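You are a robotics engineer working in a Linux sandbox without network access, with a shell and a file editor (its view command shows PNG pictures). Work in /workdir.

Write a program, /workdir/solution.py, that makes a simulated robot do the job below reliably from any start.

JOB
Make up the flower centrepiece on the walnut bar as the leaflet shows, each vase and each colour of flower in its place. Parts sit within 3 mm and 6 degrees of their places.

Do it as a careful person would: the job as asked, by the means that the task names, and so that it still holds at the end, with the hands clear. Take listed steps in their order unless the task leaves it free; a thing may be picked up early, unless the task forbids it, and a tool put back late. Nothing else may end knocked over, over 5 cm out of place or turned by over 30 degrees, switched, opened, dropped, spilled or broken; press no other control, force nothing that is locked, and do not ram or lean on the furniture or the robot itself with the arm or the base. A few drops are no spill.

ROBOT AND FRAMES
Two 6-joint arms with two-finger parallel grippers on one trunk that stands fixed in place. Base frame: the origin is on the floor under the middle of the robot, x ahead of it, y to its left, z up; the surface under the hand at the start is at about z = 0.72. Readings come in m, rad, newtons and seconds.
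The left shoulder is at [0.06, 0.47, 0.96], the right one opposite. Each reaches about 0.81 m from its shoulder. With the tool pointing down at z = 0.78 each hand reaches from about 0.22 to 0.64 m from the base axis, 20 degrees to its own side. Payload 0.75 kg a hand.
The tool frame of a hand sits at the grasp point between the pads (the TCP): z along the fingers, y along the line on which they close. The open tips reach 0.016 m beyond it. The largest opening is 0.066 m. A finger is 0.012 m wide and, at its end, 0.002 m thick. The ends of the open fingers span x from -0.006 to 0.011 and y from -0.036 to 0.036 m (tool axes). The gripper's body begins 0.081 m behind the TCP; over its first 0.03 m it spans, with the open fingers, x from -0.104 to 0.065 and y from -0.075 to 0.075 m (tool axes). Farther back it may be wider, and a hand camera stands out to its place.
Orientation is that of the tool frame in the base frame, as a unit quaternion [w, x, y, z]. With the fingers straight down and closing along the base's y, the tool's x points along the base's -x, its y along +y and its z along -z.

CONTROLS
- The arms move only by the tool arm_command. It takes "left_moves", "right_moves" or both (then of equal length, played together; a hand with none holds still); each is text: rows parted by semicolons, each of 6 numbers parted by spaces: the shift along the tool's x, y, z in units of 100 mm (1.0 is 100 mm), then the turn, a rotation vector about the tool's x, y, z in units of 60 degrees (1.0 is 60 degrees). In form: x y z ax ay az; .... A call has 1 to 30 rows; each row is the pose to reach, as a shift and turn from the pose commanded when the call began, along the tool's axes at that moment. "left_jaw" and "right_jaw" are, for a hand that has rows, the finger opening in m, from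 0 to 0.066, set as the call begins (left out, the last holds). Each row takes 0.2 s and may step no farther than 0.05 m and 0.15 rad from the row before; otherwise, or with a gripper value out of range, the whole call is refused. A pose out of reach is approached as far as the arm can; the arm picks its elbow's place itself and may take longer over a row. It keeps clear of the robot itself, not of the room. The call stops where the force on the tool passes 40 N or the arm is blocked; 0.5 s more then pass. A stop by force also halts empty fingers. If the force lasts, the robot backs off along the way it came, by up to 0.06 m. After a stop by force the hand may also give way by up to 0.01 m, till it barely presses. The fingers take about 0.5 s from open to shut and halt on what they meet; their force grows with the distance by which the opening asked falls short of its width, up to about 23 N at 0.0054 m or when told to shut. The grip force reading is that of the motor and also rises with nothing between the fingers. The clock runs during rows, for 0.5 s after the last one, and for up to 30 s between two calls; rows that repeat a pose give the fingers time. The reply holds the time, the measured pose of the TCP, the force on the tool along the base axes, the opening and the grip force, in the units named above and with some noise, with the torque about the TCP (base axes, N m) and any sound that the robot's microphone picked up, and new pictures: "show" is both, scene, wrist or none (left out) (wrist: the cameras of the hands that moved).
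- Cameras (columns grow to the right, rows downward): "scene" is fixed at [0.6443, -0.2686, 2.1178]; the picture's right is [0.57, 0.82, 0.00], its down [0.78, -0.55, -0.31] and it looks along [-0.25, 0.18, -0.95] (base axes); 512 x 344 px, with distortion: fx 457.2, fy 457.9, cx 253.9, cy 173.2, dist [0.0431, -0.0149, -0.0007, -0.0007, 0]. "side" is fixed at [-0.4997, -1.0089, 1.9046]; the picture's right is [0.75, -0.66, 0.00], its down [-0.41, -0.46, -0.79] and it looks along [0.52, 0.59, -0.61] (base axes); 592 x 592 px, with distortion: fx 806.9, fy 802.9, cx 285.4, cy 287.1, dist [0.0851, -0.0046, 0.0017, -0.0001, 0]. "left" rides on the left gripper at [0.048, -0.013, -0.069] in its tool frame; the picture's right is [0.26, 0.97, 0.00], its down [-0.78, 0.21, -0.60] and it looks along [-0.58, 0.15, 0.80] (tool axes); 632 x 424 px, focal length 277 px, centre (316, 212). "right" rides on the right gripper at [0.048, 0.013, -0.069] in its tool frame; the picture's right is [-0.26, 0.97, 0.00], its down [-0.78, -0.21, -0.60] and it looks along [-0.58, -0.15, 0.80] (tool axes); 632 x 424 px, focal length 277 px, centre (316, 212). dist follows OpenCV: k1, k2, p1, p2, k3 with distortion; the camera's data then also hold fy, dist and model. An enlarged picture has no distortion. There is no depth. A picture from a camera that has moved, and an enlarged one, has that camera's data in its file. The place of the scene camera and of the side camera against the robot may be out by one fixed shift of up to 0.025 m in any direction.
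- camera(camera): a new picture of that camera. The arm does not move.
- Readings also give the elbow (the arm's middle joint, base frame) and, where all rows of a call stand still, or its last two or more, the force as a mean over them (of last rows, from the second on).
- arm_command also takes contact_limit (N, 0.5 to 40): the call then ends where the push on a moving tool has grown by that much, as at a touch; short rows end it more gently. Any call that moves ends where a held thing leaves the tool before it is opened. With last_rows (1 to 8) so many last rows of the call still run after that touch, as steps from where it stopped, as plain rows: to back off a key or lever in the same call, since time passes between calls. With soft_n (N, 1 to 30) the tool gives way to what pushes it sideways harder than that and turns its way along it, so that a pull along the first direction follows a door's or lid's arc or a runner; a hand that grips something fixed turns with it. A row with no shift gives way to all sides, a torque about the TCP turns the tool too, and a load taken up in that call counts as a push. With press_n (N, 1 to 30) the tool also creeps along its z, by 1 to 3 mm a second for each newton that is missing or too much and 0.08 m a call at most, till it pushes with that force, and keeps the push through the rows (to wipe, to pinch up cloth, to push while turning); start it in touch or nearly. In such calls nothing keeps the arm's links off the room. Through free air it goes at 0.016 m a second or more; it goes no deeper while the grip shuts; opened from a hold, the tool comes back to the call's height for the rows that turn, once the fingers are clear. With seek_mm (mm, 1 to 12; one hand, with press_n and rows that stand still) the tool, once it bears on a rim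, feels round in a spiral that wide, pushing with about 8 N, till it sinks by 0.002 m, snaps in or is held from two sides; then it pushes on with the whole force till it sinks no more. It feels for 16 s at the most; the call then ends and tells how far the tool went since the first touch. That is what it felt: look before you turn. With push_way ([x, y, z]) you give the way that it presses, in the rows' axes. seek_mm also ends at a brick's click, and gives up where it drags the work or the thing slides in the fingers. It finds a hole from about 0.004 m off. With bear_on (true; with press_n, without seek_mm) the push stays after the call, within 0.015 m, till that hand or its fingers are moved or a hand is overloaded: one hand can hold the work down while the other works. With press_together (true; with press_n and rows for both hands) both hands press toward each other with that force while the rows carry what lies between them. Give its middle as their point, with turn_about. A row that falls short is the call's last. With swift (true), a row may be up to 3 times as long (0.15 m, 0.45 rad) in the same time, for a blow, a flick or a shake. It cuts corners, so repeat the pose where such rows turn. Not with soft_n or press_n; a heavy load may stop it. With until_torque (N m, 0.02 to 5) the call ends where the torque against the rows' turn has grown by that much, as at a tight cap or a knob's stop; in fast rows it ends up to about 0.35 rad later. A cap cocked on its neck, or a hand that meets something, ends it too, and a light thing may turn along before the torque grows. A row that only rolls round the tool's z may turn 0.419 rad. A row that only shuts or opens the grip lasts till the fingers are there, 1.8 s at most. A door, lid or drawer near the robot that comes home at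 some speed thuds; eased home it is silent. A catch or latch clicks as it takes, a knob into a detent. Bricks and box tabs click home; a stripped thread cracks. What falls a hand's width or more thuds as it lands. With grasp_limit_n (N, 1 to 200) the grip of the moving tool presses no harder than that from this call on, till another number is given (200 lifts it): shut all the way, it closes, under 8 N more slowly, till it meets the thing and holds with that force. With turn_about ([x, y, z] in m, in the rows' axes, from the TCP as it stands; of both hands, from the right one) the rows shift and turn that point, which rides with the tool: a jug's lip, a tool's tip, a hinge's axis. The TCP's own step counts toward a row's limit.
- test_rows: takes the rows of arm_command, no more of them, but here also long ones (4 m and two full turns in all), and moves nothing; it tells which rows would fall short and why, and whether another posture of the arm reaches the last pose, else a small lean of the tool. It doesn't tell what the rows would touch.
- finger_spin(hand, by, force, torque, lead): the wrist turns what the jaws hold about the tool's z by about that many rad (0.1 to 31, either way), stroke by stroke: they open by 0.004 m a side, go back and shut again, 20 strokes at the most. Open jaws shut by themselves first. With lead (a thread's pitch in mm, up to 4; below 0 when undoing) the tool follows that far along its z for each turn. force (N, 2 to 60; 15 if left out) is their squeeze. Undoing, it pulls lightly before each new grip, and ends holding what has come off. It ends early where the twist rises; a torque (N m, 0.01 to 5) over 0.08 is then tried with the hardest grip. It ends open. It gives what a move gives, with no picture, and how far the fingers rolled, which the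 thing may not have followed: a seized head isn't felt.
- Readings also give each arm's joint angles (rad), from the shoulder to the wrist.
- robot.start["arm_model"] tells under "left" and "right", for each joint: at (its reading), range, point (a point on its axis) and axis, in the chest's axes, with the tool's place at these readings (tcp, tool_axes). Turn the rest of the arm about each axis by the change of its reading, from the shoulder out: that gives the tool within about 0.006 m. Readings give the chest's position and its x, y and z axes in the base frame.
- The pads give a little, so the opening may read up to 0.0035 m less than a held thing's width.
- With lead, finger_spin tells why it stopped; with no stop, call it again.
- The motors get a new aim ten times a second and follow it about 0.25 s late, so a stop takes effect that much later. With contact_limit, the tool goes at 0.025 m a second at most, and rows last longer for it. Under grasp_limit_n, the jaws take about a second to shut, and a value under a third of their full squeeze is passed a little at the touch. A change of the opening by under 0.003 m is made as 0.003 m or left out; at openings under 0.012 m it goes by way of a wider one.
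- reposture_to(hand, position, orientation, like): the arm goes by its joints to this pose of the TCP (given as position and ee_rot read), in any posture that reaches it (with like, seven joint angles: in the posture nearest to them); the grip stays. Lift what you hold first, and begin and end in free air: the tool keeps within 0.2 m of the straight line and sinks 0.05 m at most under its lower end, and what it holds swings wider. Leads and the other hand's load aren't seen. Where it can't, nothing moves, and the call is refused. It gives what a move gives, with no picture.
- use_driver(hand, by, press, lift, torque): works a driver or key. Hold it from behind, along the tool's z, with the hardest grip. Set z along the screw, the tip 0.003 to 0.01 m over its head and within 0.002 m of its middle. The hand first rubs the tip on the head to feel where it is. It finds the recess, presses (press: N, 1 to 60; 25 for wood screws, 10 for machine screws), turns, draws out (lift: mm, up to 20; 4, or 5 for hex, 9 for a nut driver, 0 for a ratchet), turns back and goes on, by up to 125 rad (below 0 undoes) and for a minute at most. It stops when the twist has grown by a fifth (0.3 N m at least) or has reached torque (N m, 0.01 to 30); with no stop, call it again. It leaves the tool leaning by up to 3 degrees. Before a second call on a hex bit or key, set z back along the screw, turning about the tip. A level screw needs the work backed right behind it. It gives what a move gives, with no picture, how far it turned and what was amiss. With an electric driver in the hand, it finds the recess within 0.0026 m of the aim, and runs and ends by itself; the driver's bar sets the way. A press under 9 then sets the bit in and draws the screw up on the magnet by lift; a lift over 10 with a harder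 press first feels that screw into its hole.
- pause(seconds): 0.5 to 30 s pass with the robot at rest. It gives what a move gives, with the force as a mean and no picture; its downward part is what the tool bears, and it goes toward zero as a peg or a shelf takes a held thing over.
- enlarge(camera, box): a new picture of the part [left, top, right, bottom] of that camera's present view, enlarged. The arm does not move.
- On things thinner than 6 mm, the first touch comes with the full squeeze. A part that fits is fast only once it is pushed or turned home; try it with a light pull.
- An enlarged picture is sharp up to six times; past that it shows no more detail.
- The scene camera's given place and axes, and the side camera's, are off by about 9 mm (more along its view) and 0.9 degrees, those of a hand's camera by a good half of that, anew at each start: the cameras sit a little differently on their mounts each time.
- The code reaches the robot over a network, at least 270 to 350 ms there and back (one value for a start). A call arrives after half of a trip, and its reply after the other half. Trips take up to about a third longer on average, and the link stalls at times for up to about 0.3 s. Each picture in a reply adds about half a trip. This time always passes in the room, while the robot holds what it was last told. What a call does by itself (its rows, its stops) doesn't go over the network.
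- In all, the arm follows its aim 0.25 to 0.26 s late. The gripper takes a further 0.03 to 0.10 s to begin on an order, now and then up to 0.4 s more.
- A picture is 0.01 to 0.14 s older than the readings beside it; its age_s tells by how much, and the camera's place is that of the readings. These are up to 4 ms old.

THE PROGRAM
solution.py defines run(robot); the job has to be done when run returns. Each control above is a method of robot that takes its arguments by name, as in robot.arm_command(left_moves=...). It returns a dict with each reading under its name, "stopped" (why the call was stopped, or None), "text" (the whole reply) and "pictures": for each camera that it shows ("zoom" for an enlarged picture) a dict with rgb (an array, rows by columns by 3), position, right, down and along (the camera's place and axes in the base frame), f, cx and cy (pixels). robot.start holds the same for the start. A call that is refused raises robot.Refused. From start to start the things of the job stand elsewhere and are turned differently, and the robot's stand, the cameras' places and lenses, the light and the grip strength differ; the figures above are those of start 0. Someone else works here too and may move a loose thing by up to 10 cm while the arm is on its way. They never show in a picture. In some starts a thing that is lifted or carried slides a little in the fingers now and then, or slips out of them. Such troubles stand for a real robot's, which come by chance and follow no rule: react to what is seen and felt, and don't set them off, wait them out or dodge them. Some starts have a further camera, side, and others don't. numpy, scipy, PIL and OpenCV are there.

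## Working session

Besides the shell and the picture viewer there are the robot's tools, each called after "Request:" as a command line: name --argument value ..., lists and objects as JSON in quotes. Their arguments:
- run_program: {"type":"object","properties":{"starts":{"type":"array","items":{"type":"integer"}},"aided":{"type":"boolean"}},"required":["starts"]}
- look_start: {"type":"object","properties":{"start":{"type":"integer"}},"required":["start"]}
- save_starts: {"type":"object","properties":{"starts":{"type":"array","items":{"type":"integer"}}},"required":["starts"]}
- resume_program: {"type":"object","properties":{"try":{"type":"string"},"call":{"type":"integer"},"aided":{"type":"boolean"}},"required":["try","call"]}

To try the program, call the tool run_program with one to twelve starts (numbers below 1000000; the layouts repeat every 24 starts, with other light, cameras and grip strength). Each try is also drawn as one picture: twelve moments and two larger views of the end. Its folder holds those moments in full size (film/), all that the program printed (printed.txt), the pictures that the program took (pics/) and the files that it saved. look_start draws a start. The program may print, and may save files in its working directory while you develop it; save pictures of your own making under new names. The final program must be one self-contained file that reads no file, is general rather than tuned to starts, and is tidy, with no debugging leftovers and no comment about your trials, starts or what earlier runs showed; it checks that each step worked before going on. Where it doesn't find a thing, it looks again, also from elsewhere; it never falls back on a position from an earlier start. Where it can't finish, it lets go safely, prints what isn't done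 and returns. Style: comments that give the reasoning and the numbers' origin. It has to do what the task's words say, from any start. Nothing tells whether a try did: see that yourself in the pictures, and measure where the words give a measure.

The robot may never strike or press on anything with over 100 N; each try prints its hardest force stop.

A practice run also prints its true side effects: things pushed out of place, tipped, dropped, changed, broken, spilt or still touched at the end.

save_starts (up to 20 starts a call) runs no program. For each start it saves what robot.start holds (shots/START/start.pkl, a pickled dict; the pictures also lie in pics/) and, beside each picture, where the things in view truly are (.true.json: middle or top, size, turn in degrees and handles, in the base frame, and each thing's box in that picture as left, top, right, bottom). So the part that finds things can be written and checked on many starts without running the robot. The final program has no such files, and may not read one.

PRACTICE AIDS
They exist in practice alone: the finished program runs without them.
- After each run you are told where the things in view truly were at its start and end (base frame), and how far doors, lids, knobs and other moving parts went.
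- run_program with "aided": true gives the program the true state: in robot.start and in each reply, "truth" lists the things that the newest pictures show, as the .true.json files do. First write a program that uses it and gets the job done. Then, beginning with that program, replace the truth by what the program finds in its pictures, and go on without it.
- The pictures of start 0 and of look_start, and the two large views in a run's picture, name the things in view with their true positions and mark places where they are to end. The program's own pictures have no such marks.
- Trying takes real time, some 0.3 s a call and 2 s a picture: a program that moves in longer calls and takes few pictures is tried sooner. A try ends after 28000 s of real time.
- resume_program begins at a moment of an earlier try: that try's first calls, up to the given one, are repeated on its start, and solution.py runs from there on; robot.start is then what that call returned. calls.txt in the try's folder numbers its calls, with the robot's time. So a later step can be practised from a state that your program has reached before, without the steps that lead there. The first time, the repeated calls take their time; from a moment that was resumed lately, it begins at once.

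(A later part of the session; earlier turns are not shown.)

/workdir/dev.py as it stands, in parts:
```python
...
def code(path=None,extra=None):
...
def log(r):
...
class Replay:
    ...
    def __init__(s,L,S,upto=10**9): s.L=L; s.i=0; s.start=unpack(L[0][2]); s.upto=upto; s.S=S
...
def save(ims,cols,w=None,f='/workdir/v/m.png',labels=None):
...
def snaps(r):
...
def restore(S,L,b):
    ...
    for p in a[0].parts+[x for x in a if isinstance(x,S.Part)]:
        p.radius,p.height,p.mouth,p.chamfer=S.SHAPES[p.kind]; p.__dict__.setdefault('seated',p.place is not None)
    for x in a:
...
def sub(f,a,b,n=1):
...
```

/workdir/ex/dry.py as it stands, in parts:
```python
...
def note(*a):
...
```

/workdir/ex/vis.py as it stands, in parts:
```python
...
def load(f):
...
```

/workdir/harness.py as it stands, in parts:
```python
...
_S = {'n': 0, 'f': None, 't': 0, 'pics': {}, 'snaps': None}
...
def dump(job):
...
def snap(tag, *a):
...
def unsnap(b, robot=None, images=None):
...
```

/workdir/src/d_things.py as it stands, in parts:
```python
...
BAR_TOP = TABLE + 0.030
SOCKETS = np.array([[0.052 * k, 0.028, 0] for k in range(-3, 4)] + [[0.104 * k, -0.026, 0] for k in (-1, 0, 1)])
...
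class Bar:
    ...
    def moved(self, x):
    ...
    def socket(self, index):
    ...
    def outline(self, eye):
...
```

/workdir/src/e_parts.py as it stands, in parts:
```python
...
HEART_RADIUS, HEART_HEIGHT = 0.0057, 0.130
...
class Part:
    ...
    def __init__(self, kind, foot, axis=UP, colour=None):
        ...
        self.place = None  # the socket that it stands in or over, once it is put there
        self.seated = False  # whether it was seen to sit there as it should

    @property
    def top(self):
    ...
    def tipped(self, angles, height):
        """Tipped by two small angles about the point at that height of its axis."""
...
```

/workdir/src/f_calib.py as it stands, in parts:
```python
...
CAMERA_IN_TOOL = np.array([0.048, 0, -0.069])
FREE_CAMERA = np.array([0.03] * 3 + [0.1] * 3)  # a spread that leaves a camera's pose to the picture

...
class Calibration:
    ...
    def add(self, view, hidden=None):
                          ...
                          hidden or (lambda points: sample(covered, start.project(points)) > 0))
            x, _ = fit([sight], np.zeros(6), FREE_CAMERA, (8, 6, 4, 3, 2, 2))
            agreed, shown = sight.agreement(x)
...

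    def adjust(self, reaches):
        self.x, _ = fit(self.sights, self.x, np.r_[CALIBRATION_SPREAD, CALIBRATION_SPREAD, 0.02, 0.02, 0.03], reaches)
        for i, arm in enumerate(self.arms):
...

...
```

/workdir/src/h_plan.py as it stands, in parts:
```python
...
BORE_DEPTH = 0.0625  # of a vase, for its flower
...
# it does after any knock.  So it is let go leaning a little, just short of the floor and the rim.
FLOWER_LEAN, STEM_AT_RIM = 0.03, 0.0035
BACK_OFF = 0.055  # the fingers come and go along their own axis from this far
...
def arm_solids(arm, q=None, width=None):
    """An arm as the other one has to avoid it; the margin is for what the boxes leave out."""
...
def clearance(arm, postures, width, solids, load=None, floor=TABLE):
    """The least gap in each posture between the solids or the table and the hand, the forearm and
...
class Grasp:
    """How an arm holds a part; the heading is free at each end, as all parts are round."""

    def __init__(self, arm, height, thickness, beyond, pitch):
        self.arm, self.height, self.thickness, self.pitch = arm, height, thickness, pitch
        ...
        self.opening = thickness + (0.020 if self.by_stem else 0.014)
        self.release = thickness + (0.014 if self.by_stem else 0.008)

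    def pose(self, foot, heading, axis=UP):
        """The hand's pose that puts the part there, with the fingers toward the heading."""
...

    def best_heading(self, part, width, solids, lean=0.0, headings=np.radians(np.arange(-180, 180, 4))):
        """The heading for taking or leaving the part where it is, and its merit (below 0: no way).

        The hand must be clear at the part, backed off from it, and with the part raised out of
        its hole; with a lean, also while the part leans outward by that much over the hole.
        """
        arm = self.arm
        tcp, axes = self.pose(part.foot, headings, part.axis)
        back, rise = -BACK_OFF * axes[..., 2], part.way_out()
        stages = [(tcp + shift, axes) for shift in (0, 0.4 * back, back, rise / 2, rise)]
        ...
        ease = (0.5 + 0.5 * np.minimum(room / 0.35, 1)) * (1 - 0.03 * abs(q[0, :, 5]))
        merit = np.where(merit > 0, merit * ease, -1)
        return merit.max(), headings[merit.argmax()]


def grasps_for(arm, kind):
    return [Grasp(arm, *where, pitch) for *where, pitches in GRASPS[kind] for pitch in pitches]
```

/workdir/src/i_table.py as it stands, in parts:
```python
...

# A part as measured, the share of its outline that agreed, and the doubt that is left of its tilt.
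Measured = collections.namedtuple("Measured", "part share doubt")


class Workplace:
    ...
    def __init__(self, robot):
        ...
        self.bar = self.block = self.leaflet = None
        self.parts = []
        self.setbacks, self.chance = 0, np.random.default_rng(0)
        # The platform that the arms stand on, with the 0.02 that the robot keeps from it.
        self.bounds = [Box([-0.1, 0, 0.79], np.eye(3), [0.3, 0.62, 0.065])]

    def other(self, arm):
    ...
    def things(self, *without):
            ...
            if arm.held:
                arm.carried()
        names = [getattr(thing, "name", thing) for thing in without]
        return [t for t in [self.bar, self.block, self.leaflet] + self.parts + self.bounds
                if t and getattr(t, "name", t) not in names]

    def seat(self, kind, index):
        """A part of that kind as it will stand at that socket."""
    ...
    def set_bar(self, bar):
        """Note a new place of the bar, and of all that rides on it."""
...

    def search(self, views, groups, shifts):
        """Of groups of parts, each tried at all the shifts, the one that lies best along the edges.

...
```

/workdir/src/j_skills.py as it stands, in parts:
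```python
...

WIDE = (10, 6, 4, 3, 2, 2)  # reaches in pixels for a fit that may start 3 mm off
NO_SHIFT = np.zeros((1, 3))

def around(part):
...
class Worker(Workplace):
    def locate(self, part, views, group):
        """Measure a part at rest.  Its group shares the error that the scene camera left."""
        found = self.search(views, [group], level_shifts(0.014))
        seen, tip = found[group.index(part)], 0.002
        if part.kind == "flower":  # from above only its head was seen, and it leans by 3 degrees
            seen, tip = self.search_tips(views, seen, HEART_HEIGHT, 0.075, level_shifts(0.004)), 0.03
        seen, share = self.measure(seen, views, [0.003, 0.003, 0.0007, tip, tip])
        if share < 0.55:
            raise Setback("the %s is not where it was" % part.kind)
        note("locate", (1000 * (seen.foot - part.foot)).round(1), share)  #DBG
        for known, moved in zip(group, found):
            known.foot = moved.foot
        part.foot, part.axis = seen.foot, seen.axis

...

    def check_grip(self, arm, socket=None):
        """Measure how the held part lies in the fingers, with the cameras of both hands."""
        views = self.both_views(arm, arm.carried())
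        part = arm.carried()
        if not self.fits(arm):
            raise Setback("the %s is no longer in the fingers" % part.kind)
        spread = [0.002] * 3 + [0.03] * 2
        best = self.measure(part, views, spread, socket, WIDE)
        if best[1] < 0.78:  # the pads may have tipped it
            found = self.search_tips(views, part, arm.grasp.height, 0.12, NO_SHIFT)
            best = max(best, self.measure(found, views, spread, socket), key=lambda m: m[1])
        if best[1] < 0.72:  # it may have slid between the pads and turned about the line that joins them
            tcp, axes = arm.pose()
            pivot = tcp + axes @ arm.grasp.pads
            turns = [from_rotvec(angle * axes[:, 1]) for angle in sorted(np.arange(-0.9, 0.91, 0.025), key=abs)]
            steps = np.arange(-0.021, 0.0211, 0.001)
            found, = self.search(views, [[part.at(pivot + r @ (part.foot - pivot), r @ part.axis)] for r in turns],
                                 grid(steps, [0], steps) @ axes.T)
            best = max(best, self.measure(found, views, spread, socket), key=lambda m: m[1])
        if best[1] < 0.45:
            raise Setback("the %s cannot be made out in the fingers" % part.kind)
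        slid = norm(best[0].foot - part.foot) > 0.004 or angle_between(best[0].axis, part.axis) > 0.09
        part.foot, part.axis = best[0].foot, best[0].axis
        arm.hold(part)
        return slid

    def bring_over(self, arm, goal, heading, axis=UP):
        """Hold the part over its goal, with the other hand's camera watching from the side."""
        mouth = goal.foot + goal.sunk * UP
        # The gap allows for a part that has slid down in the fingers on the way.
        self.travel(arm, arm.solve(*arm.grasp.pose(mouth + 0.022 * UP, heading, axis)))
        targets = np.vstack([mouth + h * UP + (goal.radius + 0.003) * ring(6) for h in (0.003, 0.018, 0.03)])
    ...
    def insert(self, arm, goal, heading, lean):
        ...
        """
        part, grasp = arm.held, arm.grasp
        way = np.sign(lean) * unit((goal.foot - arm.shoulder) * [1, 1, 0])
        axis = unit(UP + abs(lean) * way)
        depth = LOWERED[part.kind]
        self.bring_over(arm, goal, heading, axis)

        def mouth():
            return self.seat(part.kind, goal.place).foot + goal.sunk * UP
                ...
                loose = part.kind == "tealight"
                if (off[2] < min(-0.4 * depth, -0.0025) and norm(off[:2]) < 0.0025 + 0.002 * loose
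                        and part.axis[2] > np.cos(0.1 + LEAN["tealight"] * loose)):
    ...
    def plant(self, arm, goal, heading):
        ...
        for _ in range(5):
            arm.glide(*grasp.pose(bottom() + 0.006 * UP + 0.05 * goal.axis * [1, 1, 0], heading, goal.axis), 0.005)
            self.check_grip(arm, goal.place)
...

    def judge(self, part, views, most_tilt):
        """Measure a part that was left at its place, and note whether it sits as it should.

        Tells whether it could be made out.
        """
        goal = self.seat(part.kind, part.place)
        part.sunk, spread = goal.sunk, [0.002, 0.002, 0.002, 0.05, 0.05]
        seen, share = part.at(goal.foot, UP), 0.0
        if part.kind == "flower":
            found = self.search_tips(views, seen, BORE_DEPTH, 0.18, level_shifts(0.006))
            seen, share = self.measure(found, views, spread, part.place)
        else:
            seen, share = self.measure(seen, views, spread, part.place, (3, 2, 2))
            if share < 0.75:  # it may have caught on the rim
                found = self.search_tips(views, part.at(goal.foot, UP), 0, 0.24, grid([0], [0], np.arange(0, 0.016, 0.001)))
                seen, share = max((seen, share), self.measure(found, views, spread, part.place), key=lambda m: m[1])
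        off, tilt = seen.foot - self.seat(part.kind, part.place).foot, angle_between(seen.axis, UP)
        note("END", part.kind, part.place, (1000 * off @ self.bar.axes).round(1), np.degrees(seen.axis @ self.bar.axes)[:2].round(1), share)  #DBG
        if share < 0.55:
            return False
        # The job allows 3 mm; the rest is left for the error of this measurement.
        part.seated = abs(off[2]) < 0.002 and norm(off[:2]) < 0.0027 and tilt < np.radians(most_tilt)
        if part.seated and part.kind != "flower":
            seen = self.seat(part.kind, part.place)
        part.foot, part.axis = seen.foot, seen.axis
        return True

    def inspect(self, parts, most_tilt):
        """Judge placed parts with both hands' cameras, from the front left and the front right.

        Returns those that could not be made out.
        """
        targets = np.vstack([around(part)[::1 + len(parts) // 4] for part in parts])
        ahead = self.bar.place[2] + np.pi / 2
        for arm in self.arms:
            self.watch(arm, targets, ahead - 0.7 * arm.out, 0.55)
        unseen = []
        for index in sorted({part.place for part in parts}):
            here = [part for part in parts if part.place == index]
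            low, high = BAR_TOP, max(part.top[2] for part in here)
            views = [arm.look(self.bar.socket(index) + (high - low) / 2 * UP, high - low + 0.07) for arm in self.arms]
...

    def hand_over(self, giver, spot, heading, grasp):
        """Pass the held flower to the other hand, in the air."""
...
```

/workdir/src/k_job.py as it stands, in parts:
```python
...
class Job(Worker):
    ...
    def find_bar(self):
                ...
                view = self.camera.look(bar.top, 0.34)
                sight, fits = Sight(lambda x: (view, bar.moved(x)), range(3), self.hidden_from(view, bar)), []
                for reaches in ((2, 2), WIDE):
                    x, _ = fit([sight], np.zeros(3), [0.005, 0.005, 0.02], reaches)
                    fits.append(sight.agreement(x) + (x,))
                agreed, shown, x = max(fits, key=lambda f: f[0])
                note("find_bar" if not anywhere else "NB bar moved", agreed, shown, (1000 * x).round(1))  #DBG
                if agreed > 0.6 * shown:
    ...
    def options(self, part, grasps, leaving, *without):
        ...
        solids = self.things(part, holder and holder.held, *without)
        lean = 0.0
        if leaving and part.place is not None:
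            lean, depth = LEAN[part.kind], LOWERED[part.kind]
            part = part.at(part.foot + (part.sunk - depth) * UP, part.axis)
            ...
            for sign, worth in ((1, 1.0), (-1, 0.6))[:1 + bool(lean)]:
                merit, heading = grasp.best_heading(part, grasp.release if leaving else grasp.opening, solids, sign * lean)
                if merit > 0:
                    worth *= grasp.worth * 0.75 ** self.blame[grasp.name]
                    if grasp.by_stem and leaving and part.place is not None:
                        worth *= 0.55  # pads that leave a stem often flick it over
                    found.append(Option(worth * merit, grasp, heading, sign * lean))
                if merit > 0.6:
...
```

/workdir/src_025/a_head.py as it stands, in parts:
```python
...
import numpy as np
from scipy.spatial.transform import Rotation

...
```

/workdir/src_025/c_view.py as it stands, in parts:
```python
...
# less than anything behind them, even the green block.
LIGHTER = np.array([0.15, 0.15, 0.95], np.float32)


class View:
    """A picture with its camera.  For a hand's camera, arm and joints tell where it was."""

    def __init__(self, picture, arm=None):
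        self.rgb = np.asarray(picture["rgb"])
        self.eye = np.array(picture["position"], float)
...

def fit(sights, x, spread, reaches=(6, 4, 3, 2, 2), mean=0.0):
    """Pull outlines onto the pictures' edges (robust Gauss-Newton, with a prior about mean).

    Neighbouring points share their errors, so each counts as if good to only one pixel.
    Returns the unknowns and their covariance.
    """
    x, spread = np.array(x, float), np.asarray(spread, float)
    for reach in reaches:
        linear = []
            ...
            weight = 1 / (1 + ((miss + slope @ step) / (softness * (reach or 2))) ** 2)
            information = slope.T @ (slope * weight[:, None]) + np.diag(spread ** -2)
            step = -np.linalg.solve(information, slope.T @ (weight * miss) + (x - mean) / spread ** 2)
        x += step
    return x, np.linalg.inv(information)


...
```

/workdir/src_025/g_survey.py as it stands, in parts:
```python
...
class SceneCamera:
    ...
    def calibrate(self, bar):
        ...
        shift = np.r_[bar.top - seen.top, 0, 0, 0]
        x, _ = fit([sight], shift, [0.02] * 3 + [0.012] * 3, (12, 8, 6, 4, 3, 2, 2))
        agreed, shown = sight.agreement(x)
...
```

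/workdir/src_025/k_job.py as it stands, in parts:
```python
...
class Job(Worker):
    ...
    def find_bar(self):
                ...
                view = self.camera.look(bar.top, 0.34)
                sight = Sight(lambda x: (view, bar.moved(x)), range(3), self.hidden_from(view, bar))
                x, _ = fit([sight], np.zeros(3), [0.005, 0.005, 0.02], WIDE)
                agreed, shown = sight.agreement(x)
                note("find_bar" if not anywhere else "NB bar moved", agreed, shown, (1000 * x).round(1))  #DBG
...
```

View /workdir/v/m.png

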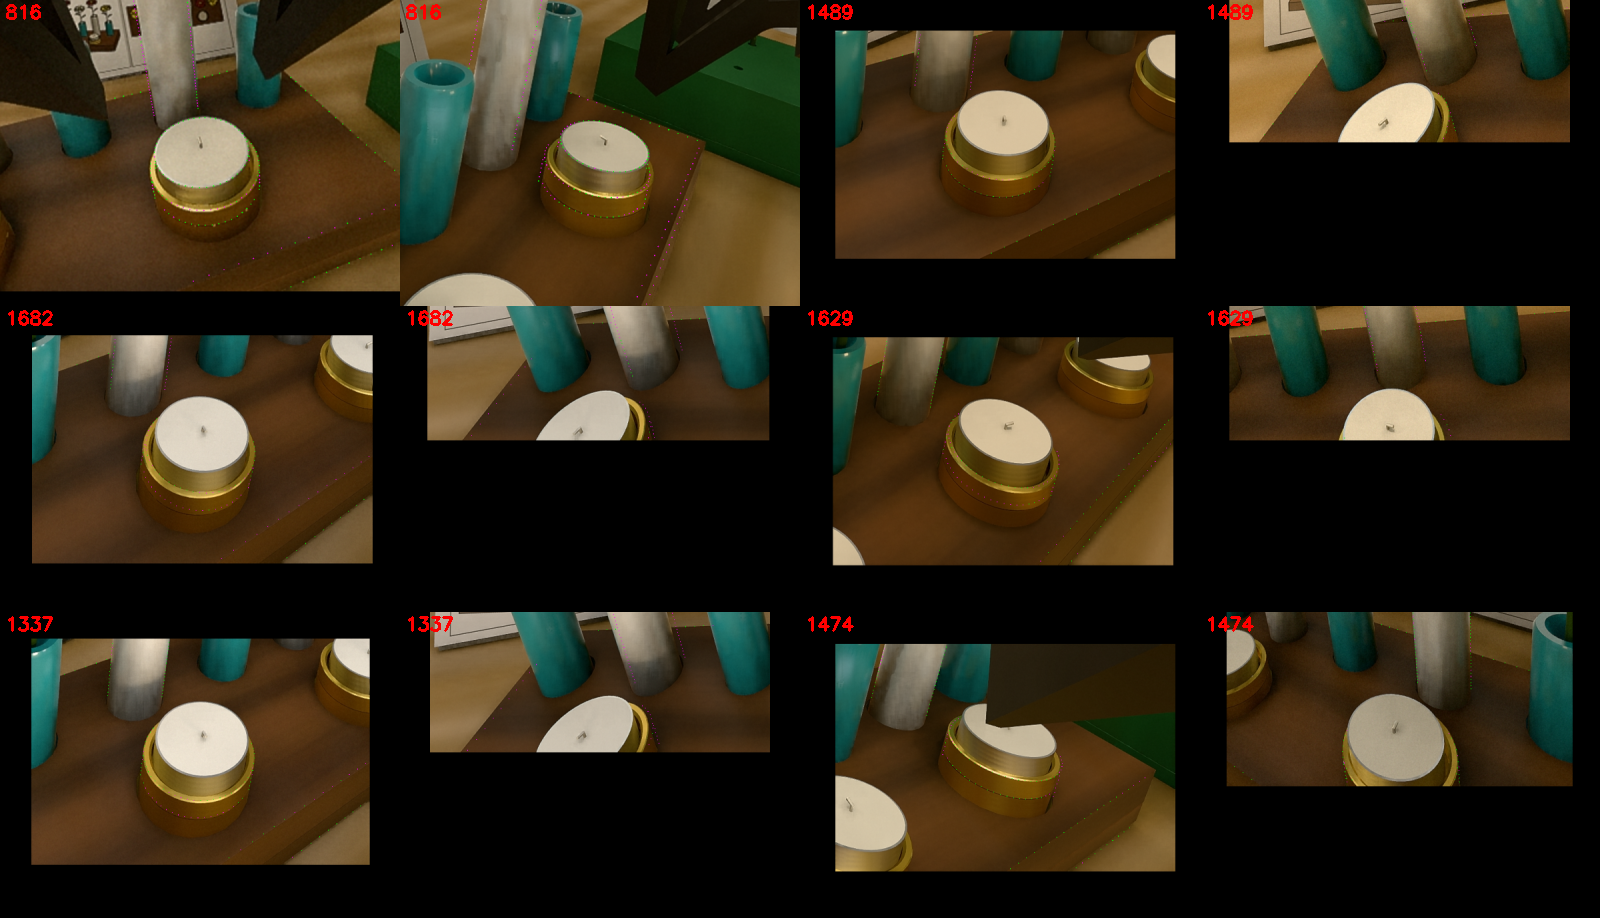

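```bash
cd /workdir && python3 - <<'E'
import dev
dev.sub('src/a_head.py','from scipy.spatial.transform import Rotation','from scipy.linalg import block_diag\nfrom scipy.spatial.transform import Rotation')
dev.sub('src/c_view.py','''    """A picture with its camera.  For a hand's camera, arm and joints tell where it was."""
''','''    """A picture with its camera.  For a hand's camera, arm and joints tell where it was."""

    firmness = firm([0.0007] * 3 + [0.002] * 3)  # how well its pose is known after the calibration
''')
dev.sub('src/c_view.py','''class View:''','''def firm(spread):
    """The information matrix of unknowns with these spreads."""
    return np.diag(np.asarray(spread, float) ** -2)


class View:''')
dev.sub('src/c_view.py','''def fit(sights, x, spread, reaches=(6, 4, 3, 2, 2), mean=0.0):
    """Pull outlines onto the pictures' edges (robust Gauss-Newton, with a prior about mean).

    Neighbouring points share their errors, so each counts as if good to only one pixel.
    Returns the unknowns and their covariance.
    """
    x, spread = np.array(x, float), np.asarray(spread, float)
''','''def fit(sights, prior, reaches, start=0.0):
    """Pull outlines onto the pictures' edges, which are sought within each of the reaches in turn
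    (robust Gauss-Newton; prior is the information matrix of the unknowns, about zero).

    Neighbouring points share their errors, so each counts as if good to only one pixel.
    Returns the unknowns and their information matrix.
    """
    x = np.zeros(len(prior)) + start
''')
dev.sub('src/c_view.py','''            information = slope.T @ (slope * weight[:, None]) + np.diag(spread ** -2)
            step = -np.linalg.solve(information, slope.T @ (weight * miss) + (x - mean) / spread ** 2)
        x += step
    return x, np.linalg.inv(information)
''','''            information = slope.T @ (slope * weight[:, None]) + prior
            step = -np.linalg.solve(information, slope.T @ (weight * miss) + prior @ x)
        x += step
    return x, information


def fit_near_or_far(sights, prior):
    """Fit to the nearest edges, which cannot stray, and if few agree, also to those farther off.

    Returns how many points agreed and were shown, the unknowns, and their information matrix.
    """
    fits = []
    for reaches in (NEAR, WIDE):
        x, information = fit(sights, prior, reaches)
        fits.append((*np.sum([sight.agreement(x) for sight in sights], 0), x, information))
        if fits[-1][0] > 0.9 * fits[-1][1]:
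            break
    return max(fits, key=lambda f: f[0])
''')
dev.sub('src/c_view.py','''LIGHTER = np.array([0.15, 0.15, 0.95], np.float32)
''','''LIGHTER = np.array([0.15, 0.15, 0.95], np.float32)
NEAR, WIDE = (4, 3, 2, 2), (10, 6, 4, 3, 2, 2)  # reaches in pixels, for a fit that starts 1 mm or 3 mm off
''')
dev.sub('src/j_skills.py','''WIDE = (10, 6, 4, 3, 2, 2)  # reaches in pixels for a fit that may start 3 mm off
''','')
dev.sub('src/f_calib.py','FREE_CAMERA = np.array([0.03] * 3 + [0.1] * 3)  # a spread that','FREE_CAMERA = firm([0.03] * 3 + [0.1] * 3)  # a prior that')
dev.sub('src/f_calib.py','fit([sight], np.zeros(6), FREE_CAMERA, (8, 6, 4, 3, 2, 2))','fit([sight], FREE_CAMERA, (8, 6, 4, 3, 2, 2))')
dev.sub('src/f_calib.py','''        self.x, _ = fit(self.sights, self.x, np.r_[CALIBRATION_SPREAD, CALIBRATION_SPREAD, 0.02, 0.02, 0.03], reaches)''','''        prior = firm(np.r_[CALIBRATION_SPREAD, CALIBRATION_SPREAD, 0.02, 0.02, 0.03])
        self.x, _ = fit(self.sights, prior, reaches, self.x)''')
dev.sub('src/g_survey.py','fit([sight], shift, [0.02] * 3 + [0.012] * 3, (12, 8, 6, 4, 3, 2, 2))','fit([sight], firm([0.02] * 3 + [0.012] * 3), (12, 8, 6, 4, 3, 2, 2), shift)')
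dev.sub('src/k_job.py','''                sight, fits = Sight(lambda x: (view, bar.moved(x)), range(3), self.hidden_from(view, bar)), []
                for reaches in ((2, 2), WIDE):
                    x, _ = fit([sight], np.zeros(3), [0.005, 0.005, 0.02], reaches)
                    fits.append(sight.agreement(x) + (x,))
                agreed, shown, x = max(fits, key=lambda f: f[0])
''','''                sight = Sight(lambda x: (view, bar.moved(x)), range(3), self.hidden_from(view, bar))
                agreed, shown, x, _ = fit_near_or_far([sight], firm([0.005, 0.005, 0.02]))
''')
s=open('src/i_table.py').read()
a=s.index('    def search(self')
s=s[:a]+'''    def search(self, views, groups, shifts, possible=None):
        """Of groups of parts, each tried at all the shifts, the one that lies best along the edges.

        The groups hold the same parts in different poses; what covers them is taken from the first.
        possible(part, shifts) may rule some out.
        """
        scores = np.zeros((len(groups), len(shifts)))
        for view in views:
            directions = edge_directions(view, max(1.0, 0.0006 * view.scale(groups[0][0].middle)))
            keeps = [~self.hidden_from(view, part)(part.outline(view.eye).points) for part in groups[0]]
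            for row, group in zip(scores, groups):
                for part, keep in zip(group, keeps):
                    row += edge_scores(view, directions, part.outline(view.eye), keep, shifts)
        if possible:
            scores[~np.array([possible(group[0], shifts) for group in groups])] = -np.inf
        group, shift = np.unravel_index(scores.argmax(), scores.shape)
        return [part.at(part.foot + shifts[shift], part.axis) for part in groups[group]]

    def search_tips(self, views, part, height, most, shifts, possible=None):
        """The best of a part's poses when it is tipped by up to most about that height, and shifted."""
        step = 0.0022 / max(height, part.height - height, part.radius)
        steps = step * np.arange(-int(most / step), int(most / step) + 1)
        tips = sorted((tip for tip in grid(steps, steps) if norm(tip) <= most), key=norm)
        return self.search(views, [[part.tipped(tip, height)] for tip in tips], shifts, possible)[0]

    def align(self, views, socket, but):
        """Fit the bar's place and the cameras' poses to the bar and to the vases and cups near a
        socket, but for one part.  Returns the views as corrected."""
        snap("align", self, but, views, socket)  #DBG
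        bar = self.bar
        models = [(bar, bar.moved)]
        for near in self.parts:
            if near.seated and near.mouth and near is not but and norm(SOCKETS[near.place] - SOCKETS[socket]) < 0.06:
                models.append((near, lambda x, p=near: p.at(
                    p.foot + bar.moved(x).socket(p.place) - bar.socket(p.place), p.axis)))
        owns = 3 + np.arange(6 * len(views)).reshape(-1, 6)
        sights = [Sight(lambda x, v=view, k=own, m=model: (v.nudged(x[k]), m(x[:3])), [0, 1, 2, *own],
                        self.hidden_from(view, thing)) for thing, model in models for view, own in zip(views, owns)]
        prior = block_diag(firm([0.0012, 0.0012, 0.003]), *[view.firmness for view in views])
        agreed, shown, x, information = fit_near_or_far(sights, prior)
        note("align", agreed, shown, (1000 * x[:3]).round(1), (1000 * x[3:].reshape(-1, 6)[:, :3]).round(1).tolist())  #DBG
        if shown > 60 and agreed < 0.4 * shown:
            raise Setback("the bar is not where it was")
        self.set_bar(bar.moved(x[:3]))
        views = [view.nudged(x[own]) for view, own in zip(views, owns)]
        for view, own in zip(views, owns):  # the edges' own bias of about 0.2 mm remains
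            view.firmness = np.linalg.inv(np.linalg.inv(information[np.ix_(own, own)]) + np.diag([2e-4 ** 2] * 3 + [0] * 3))
        return views

    def measure(self, part, views, spread, reaches=NEAR):
        """Fit a part to pictures; spread is that of its shift and tip."""
        snap("measure", self, part, views, spread, reaches)  #DBG
        owns = 5 + np.arange(6 * len(views)).reshape(-1, 6)
        sights = [Sight(lambda x, v=view, k=own: (v.nudged(x[k]), part.moved(x[:5])), [0, 1, 2, 3, 4, *own],
                        self.hidden_from(view, part)) for view, own in zip(views, owns)]
        x, information = fit(sights, block_diag(firm(spread), *[view.firmness for view in views]), reaches)
        agreed, shown = np.transpose([sight.agreement(x) for sight in sights])
        # A pose that suits one picture only is wrong, however much of the part that one shows.
        share = min(agreed.sum() / max(shown.sum(), 30), np.min((agreed + 6) / (shown + 6)) + 0.1)
        doubt = np.sqrt(np.linalg.eigvalsh(np.linalg.inv(information)[3:5, 3:5])[-1])
        note("measure", part.kind, np.stack([agreed, shown], 1).tolist(), (1000 * x[:5]).round(1), "%.2f %.3f" % (share, doubt))  #DBG
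        _S['last'] = sights, x, agreed, shown  #DBG
        return Measured(share, part.moved(x[:5]), doubt)
'''
s=s.replace('''# A part as measured, the share of its outline that agreed, and the doubt that is left of its tilt.
Measured = collections.namedtuple("Measured", "part share doubt")
''','''# The share of a part's outline that agreed, the part as measured, and the doubt left of its tilt.
Measured = collections.namedtuple("Measured", "share part doubt")


def better(*measurements):
    return max(measurements, key=lambda measured: measured.share)
''')
open('src/i_table.py','w').write(s)
E
```

```text
(no output)
```

```bash
cd /workdir && python3 - <<'E'
import dev
f='src/j_skills.py'
dev.sub(f,'''        found = self.search(views, [group], level_shifts(0.014))
        seen, tip = found[group.index(part)], 0.002
        if part.kind == "flower":  # from above only its head was seen, and it leans by 3 degrees
            seen, tip = self.search_tips(views, seen, HEART_HEIGHT, 0.075, level_shifts(0.004)), 0.03
        seen, share = self.measure(seen, views, [0.003, 0.003, 0.0007, tip, tip])
        if share < 0.55:
            raise Setback("the %s is not where it was" % part.kind)
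''','''        found = self.search(views, [group], level_shifts(0.014))
        seen, tip = found[group.index(part)], 0.002 if part.axis[2] == 1 else 0.03
        if part.kind == "flower" and part.place is not None:
            seen = self.find_in_vase(views, part)
        elif part.kind == "flower":  # from above only its head was seen, and it leans by 3 degrees
            seen, tip = self.search_tips(views, seen, HEART_HEIGHT, 0.075, level_shifts(0.004)), 0.03
        share, seen, _ = self.measure(seen, views, [0.003, 0.003, 0.0007, tip, tip])
        if share < 0.55:
            self.missed.append(part)
            raise Setback("the %s is not where it was" % part.kind)
''')
dev.sub(f,'''    def locate(self, part, views, group):''','''    def find_in_vase(self, views, part):
        """Search the poses that a flower can have with its foot on the bottom of its vase."""
        upright = part.at(self.seat("flower", part.place).foot, UP)

        def possible(flower, shifts):
            ends = flower.foot + np.outer([0, BORE_DEPTH], flower.axis) - upright.foot
            return norm((ends + shifts[:, None])[..., :2]).max(1) < STEM_PLAY + 0.002
        return self.search_tips(views, upright, BORE_DEPTH, 0.18, level_shifts(0.006), possible)

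    def locate(self, part, views, group):''')
s=open(f).read()
a=s.index('    def check_grip'); b=s.index('    def bring_over')
s=s[:a]+'''    def check_grip(self, arm, socket=None):
        """Measure how the held part lies in the fingers, with the cameras of both hands and, if a
        socket is near, against the bar.  Tells whether it has slid."""
        views = self.both_views(arm, arm.carried())
        part = arm.carried()
        if not self.fits(arm):
            raise Setback("the %s is no longer in the fingers" % part.kind)
        if socket is not None:
            views = self.align(views, socket, part)
        spread = [0.002] * 3 + [0.03] * 2
        seen = self.measure(part, views, spread, WIDE)
        if seen.share < 0.78:  # the pads may have tipped it, a flower's narrow head by much
            most = 0.3 if part.kind == "flower" else 0.12
            found = self.search_tips(views, part, arm.grasp.height, most, 2 * level_shifts(0.001))
            seen = better(seen, self.measure(found, views, spread))
        if seen.share < 0.72:  # it may have slid between the pads and turned about the line that joins them
            tcp, axes = arm.pose()
            pivot = tcp + axes @ arm.grasp.pads
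            turns = [from_rotvec(angle * axes[:, 1]) for angle in sorted(np.arange(-0.9, 0.91, 0.025), key=abs)]
            steps = np.arange(-0.021, 0.0211, 0.001)
            found, = self.search(views, [[part.at(pivot + r @ (part.foot - pivot), r @ part.axis)] for r in turns],
                                 grid(steps, [0], steps) @ axes.T)
            seen = better(seen, self.measure(found, views, spread))
        if seen.share < 0.5:
            raise Setback("the %s cannot be made out in the fingers" % part.kind)
        slid = norm(seen.part.foot - part.foot) > 0.004 or angle_between(seen.part.axis, part.axis) > 0.09
        part.foot, part.axis = seen.part.foot, seen.part.axis
        arm.hold(part)
        return slid

'''+s[b:]
a=s.index('    def judge'); b=s.index('    def hand_over')
s=s[:a]+'''    def judge(self, part, views, most_tilt):
        """Measure a part that was left at its place, and note whether it sits as it should.

        Tells whether it could be made out.
        """
        views = self.align(views, part.place, part)
        goal = self.seat(part.kind, part.place)
        part.sunk, spread = goal.sunk, [0.002, 0.002, 0.002, 0.05, 0.05]
        if part.kind == "flower":
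            seen = self.measure(self.find_in_vase(views, part), views, [0.002, 0.002, 0.0007, 0.05, 0.05])
        else:
            seen = self.measure(part.at(goal.foot, UP), views, spread)
            if seen.share < 0.7:  # it may have caught on the rim
                rises = grid([0], [0], np.arange(0, goal.sunk + 0.001, 0.001))
                found = self.search_tips(views, part.at(goal.foot, UP), 0, 0.24, rises)
                seen = better(seen, self.measure(found, views, spread))
        off, tilt = seen.part.foot - goal.foot, angle_between(seen.part.axis, UP)
        clear = seen.share > 0.6 and seen.doubt < 0.018 and norm(off[:2]) < STEM_PLAY + 0.002
        note("END" if clear else "unclear", part.kind, part.place, (1000 * off @ self.bar.axes).round(1), np.degrees(seen.part.axis @ self.bar.axes)[:2].round(1), seen.share)  #DBG
        if clear:
            part.seated = abs(off[2]) < 0.0025 and norm(off[:2]) < 0.003 and tilt < np.radians(most_tilt)
            now = goal if part.seated and part.kind != "flower" else seen.part
            part.foot, part.axis = now.foot, now.axis
        return clear

    def inspect(self, parts, most_tilt):
        """Judge placed parts with both hands' cameras, from the front left and the front right.

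        The hands stay where they are as long as all looks well from there.  A part that cannot be
        made out from three pairs of places is taken to be lost.
        """
        ahead, in_position = self.bar.place[2] + np.pi / 2, False
        for index in sorted({part.place for part in parts}, key=lambda index: (index < 7, index)):
            here = [part for part in parts if part.place == index]
            middle = self.bar.socket(index) + (max(part.top[2] for part in here) - BAR_TOP) / 2 * UP
            for stance in [None] * in_position + [(0.7, 0.55), (0.5, 0.35), (0.95, 0.75)]:
                if stance:
                    for arm in self.arms:
                        self.watch(arm, np.vstack([around(part) for part in here]), ahead - stance[0] * arm.out, stance[1])
                views = [arm.look(middle, 2 * (middle[2] - BAR_TOP) + 0.08) for arm in self.arms]
                here = [part for part in here if not (self.judge(part, views, most_tilt) and (part.seated or stance))]
                if not here:
                    break
            in_position = True
            for part in here:
                note("NB gone", part.kind, part.place)  #DBG
                part.seated, part.lost = False, True

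'''+s[b:]
open(f,'w').write(s)
dev.sub(f,'''        part, grasp = arm.held, arm.grasp
        self.bring_over(arm, goal, heading)

        def bottom():''','''        part, grasp = arm.held, arm.grasp
        self.bring_over(arm, goal, heading)
        # Were it to lean toward a pad, it would follow that pad and roll off it round the rim.
        way = turn(2, heading)[:, 0]
        axis = unit(UP + FLOWER_LEAN * np.sign(way @ goal.axis) * way)

        def bottom():''')
dev.sub(f,'0.05 * goal.axis * [1, 1, 0], heading, goal.axis)','0.05 * axis * [1, 1, 0], heading, axis)')
dev.sub(f,'''                if (off[2] < min(-0.4 * depth, -0.0025) and norm(off[:2])''','''                if (off[2] < -0.4 * depth and norm(off[:2])''')
dev.sub(f,'''        arm.carried()
        arm.held = None
        self.back_off(arm, arm.grasp.release)
''','''        """Open wider than planned where there is room, and back off."""
        solids = self.things(arm.held) + arm_solids(self.other(arm))
        tcp, axes = arm.pose()
        path = np.array([arm.q] + arm.line(tcp - BACK_OFF * axes[:, 2], axes, 0.02))
        least = min(clearance(arm, path, arm.grasp.release, solids).min() - 0.0005, 0.005)
        widths = np.minimum(arm.grasp.release + np.array([0.012, 0.008, 0.004, 0]), JAW_MAX)
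        arm.held = None
        self.back_off(arm, next(width for width in widths if clearance(arm, path, width, solids).min() > least))
''')
f='src/h_plan.py'
dev.sub(f,'FLOWER_LEAN, STEM_AT_RIM = 0.03, 0.0035','STEM_PLAY, FLOWER_LEAN, STEM_AT_RIM = 0.0047, 0.03, 0.0035')
dev.sub(f,'''    def __init__(self, arm, height, thickness, beyond, pitch):''','''    def __init__(self, arm, kind, height, thickness, beyond, pitch):''')
dev.sub(f,'''        self.release = thickness + (0.014 if self.by_stem else 0.008)
''','''        # Fingers that leave a tealight must not come to grip the cup under it.
        self.release = thickness + (0.015 if self.by_stem or kind == "tealight" else 0.008)
''')
dev.sub(f,'Grasp(arm, *where, pitch)','Grasp(arm, kind, *where, pitch)')
dev.sub(f,'''    def best_heading(self, part, width, solids, lean=0.0, headings=np.radians(np.arange(-180, 180, 4))):''','''    def best_heading(self, part, width, solids, lean=0.0, facing=None):''')
dev.sub(f,'''        its hole; with a lean, also while the part leans outward by that much over the hole.
        """
        arm = self.arm
''','''        its hole; with a lean, also while the part leans outward by that much over the hole.
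        Headings along facing, or against it, are preferred.
        """
        arm, headings = self.arm, np.radians(np.arange(-180, 180, 4))
''')
dev.sub(f,'''        merit = np.where(merit > 0, merit * ease, -1)
''','''        if facing is not None:
            ease *= 1 - 0.5 * np.sin(headings - facing) ** 2
        merit = np.where(merit > 0, merit * ease, -1)
''')
f='src/k_job.py'
dev.sub(f,'''        lean = 0.0
        if leaving and part.place is not None:
''','''        lean, planting = 0.0, leaving and part.place is not None and part.kind == "flower"
        if leaving and part.place is not None:
''')
dev.sub(f,'''                merit, heading = grasp.best_heading(part, grasp.release if leaving else grasp.opening, solids, sign * lean)
''','''                merit, heading = grasp.best_heading(part, grasp.release if leaving else grasp.opening, solids,
                                                    sign * lean, self.bar.place[2] + np.pi / 2 if planting else None)
''')
dev.sub(f,'''                    if grasp.by_stem and leaving and part.place is not None:
                        worth *= 0.55  # pads that leave a stem often flick it over
''','''                    if planting:  # pads that leave a stem often flick it, and from above a head hides its stem
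                        worth *= 0.55 if grasp.by_stem else 0.7 if grasp.pitch < 30 else 1.0
''')
dev.sub('src/e_parts.py','''        self.seated = False  # whether it was seen to sit there as it should
''','''        self.seated = False  # whether it was seen to sit there as it should
        self.lost = False  # whether it has turned out not to be where it is noted
''')
dev.sub('src/i_table.py','''        self.parts = []
''','''        self.parts = []
        self.missed = []  # parts that a hand did not find where the scene camera had seen them
''')
dev.sub('dev.py',"p.__dict__.setdefault('seated',p.place is not None)","p.__dict__.setdefault('seated',p.place is not None); p.__dict__.setdefault('lost',False)")
E
cat > ex/m3.py <<'E'
"""redo judge()/check_grip() on old measure snaps"""
import sys; sys.path.insert(0,'/workdir')
import dev,numpy as np,pickle,time
S=dev.code(); N=[]; S.note=lambda *a:N.append(a); out=[]
for r in sys.argv[1:]:
    L=dev.log(r); SN=[s for s in dev.snaps(r) if s[1]=='measure']; b0=S.unsnap(SN[0][2])[0].bar
    for i,(k,tag,b) in enumerate(SN):
        J,part,views,spread,socket,reaches=S.unsnap(b)
        if socket is None or any(a.held for a in J.arms) or (SN[i-1][0]==k and S.unsnap(SN[i-1][2])[1].kind==part.kind): continue
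        J,part,views,*_=dev.restore(S,L,b); t=time.time(); N.clear(); part=[p for p in J.parts if p.name is part.name][0]
        if '35' not in r: J.set_bar(b0)
        try: ok=J.judge(part,views,6)
        except S.Setback: print(r,k,'bar!',N[-1]); continue
        e=N[-1]; T=[x for j in range(k-6,k+1) for x in L[j][2].get('truth',[]) if 'chrys' in x['name'] and S.norm((np.array(x['centre'])-J.bar.socket(socket))[:2])<.02]
        out.append((r,k,part.kind,socket,ok,e[3],np.hypot(*e[4]),e[5],T[-1]['tilt'] if T else -1,N[0],N[-2],time.time()-t))
pickle.dump(out,open('/tmp/m3_%s.pkl'%sys.argv[1],'wb'))
E
export OMP_NUM_THREADS=1; python3 ex/m3.py 025_start24 025_start27 025_start29 025_start35 & python3 ex/m3.py 025_start32 025_start31 025_start37; wait
cat > ex/m4.py <<'E'
import pickle,numpy as np
o=pickle.load(open('/tmp/m3_025_start24.pkl','rb'))+pickle.load(open('/tmp/m3_025_start32.pkl','rb'))
print('align share',np.percentile([x[9][1]/max(x[9][2],1) for x in o],[0,2,10,50]).round(2),'shift',np.percentile([abs(x[9][3][:2]).max() for x in o],[50,90,99]))
for kind in ('tall','short','cup','tealight','flower'):
    q=[x for x in o if x[2]==kind]; g=[x for x in q if x[4]]; print(kind,len(q),'clear',len(g),'share',np.percentile([x[7] for x in g],[5,20,50]).round(2),'off',np.percentile([np.linalg.norm(x[5]) for x in g],[50,90,100]).round(1),'t %.2f'%np.mean([x[-1] for x in q]))
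    if kind=='flower': print('  tilt error',np.percentile([x[6]-x[8] for x in g if x[8]>=0],[0,5,25,50,75,95,100]).round(1))
    for r,k,_,s,ok,off,tilt,sh,tt,al,m,t in q:
        bad=(abs(tilt-tt)>1.3 and tt>=0) if kind=='flower' else (tilt>3 or np.linalg.norm(off)>2)
        if bad and ok or not ok and kind!='flower': print('   ',r[-2:],k,s,ok,m[2],m[4],'tilt %.1f/%d'%(tilt,tt),off.round(1),al[1:3])
E
python3 ex/m4.py
```

```text
align share [0.57 0.65 0.71 0.82] shift [0.6 1.2 1.7]
tall 57 clear 57 share [0.8  0.87 0.9 ] off [0.6 1.1 1.6] t 0.55
short 77 clear 77 share [0.76 0.8  0.85] off [0.9 1.4 1.7] t 0.54
cup 62 clear 53 share [0.7  0.78 0.83] off [1.1 1.6 5.3] t 0.54
    24 1426 7 False [[17, 68], [60, 69]] 0.41 0.007 tilt 1.8/-1 [1.  1.2 0.7] (np.int64(91), np.int64(108))
    24 1434 9 False [[0, 13], [12, 37]] 0.24 0.024 tilt 0.9/-1 [0.3 0.9 0.4] (np.int64(124), np.int64(134))
    27 1322 9 False [[62, 69], [11, 28]] 0.60 0.006 tilt 0.8/-1 [-1.3  1.1 -0.1] (np.int64(148), np.int64(161))
    32 1489 7 True [[53, 73], [10, 19]] 0.68 0.007 tilt 2.6/-1 [-1.1 -1.3  5. ] (np.int64(162), np.int64(183))
    32 1625 7 False [[16, 20], [6, 10]] 0.73 0.026 tilt 0.7/-1 [0.2 0.7 0.4] (np.int64(221), np.int64(255))
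    32 1731 7 False [[14, 19], [5, 18]] 0.51 0.030 tilt 1.5/-1 [-0.  -0.3  0.4] (np.int64(221), np.int64(254))
    32 1739 9 False [[61, 66], [5, 18]] 0.56 0.007 tilt 0.8/-1 [-1.7  0.6 -0. ] (np.int64(137), np.int64(161))
    32 1827 7 True [[23, 27], [9, 16]] 0.74 0.016 tilt 3.2/-1 [-0.6 -1.   1. ] (np.int64(199), np.int64(232))
    32 1843 8 False [[44, 67], [34, 68]] 0.58 0.005 tilt 3.0/-1 [-0.3 -0.2  0.5] (np.int64(90), np.int64(113))
    32 2126 7 False [[11, 13], [12, 16]] 0.77 0.023 tilt 0.4/-1 [0.7 0.8 0.4] (np.int64(222), np.int64(259))
    31 1345 9 False [[63, 66], [2, 16]] 0.46 0.008 tilt 1.0/-1 [-2.5  0.3  1. ] (np.int64(191), np.int64(206))
tealight 53 clear 53 share [0.71 0.8  0.85] off [0.9 1.8 2.4] t 0.59
    24 1434 9 True [[0, 0], [38, 45]] 0.84 0.009 tilt 1.3/-1 [-1.7  1.  -1.4] (np.int64(135), np.int64(159))
    27 1652 9 True [[1, 2], [30, 41]] 0.72 0.012 tilt 4.7/-1 [-1.5 -0.3  0.9] (np.int64(192), np.int64(252))
    31 1345 9 True [[20, 22], [27, 29]] 0.92 0.012 tilt 0.7/-1 [-1.6 -1.2  1. ] (np.int64(204), np.int64(280))
    31 1690 9 True [[18, 20], [26, 29]] 0.90 0.013 tilt 0.4/-1 [-1.6 -1.   1. ] (np.int64(209), np.int64(278))
flower 152 clear 127 share [0.8  0.87 0.91] off [1.4 3.8 6. ] t 1.07
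  tilt error [-1.  -0.7 -0.4 -0.2  0.1  0.7  4. ]
    32 1601 1 True [[44, 50], [26, 26]] 0.92 0.012 tilt 8.0/4 [-3.3 -3.4  1.2] (np.int64(556), np.int64(771))
    32 1617 5 True [[11, 24], [44, 48]] 0.67 0.013 tilt 5.6/3 [0.8 3.1 0.3] (np.int64(427), np.int64(645))
```

```bash
cd /workdir && cat > ex/h1.py <<'E'
import sys; sys.path.insert(0,'/workdir')
import dev,numpy as np,cv2,pickle,glob
S=dev.code(); ims=[]; lab=[]
for f in [sorted(glob.glob('/workdir/runs/025_start%s/ov.pkl'%n))[-1] for n in sys.argv[1:]]:
    d,b,cal,_=pickle.load(open(f,'rb')); v=S.View.__new__(S.View); v.__dict__=d; v.smooth=cv2.GaussianBlur(v.rgb.astype(np.float32),(0,0),.7)
    l,g,bl=np.moveaxis(S.colours(v),-1,0); im=np.zeros(v.rgb.shape,np.uint8)+60
    im[(g<-.8)]=255,0,0; im[(g>.8)&(bl>.9*g)]=0,200,200; im[(bl>.15)&(abs(g)<.5)&(l>-.35)]=255,255,255; im[(bl<-.4)&(abs(g)<.4)&(l>-.3)]=255,255,0
    ims+=[v.rgb,im]; lab+=[f[-9:-7]]*2
dev.save(ims,4,420,labels=lab)
E
python3 ex/h1.py 24 26 27 28 29 30 31 32 34 35 36 37
```

```text
(no output)
```

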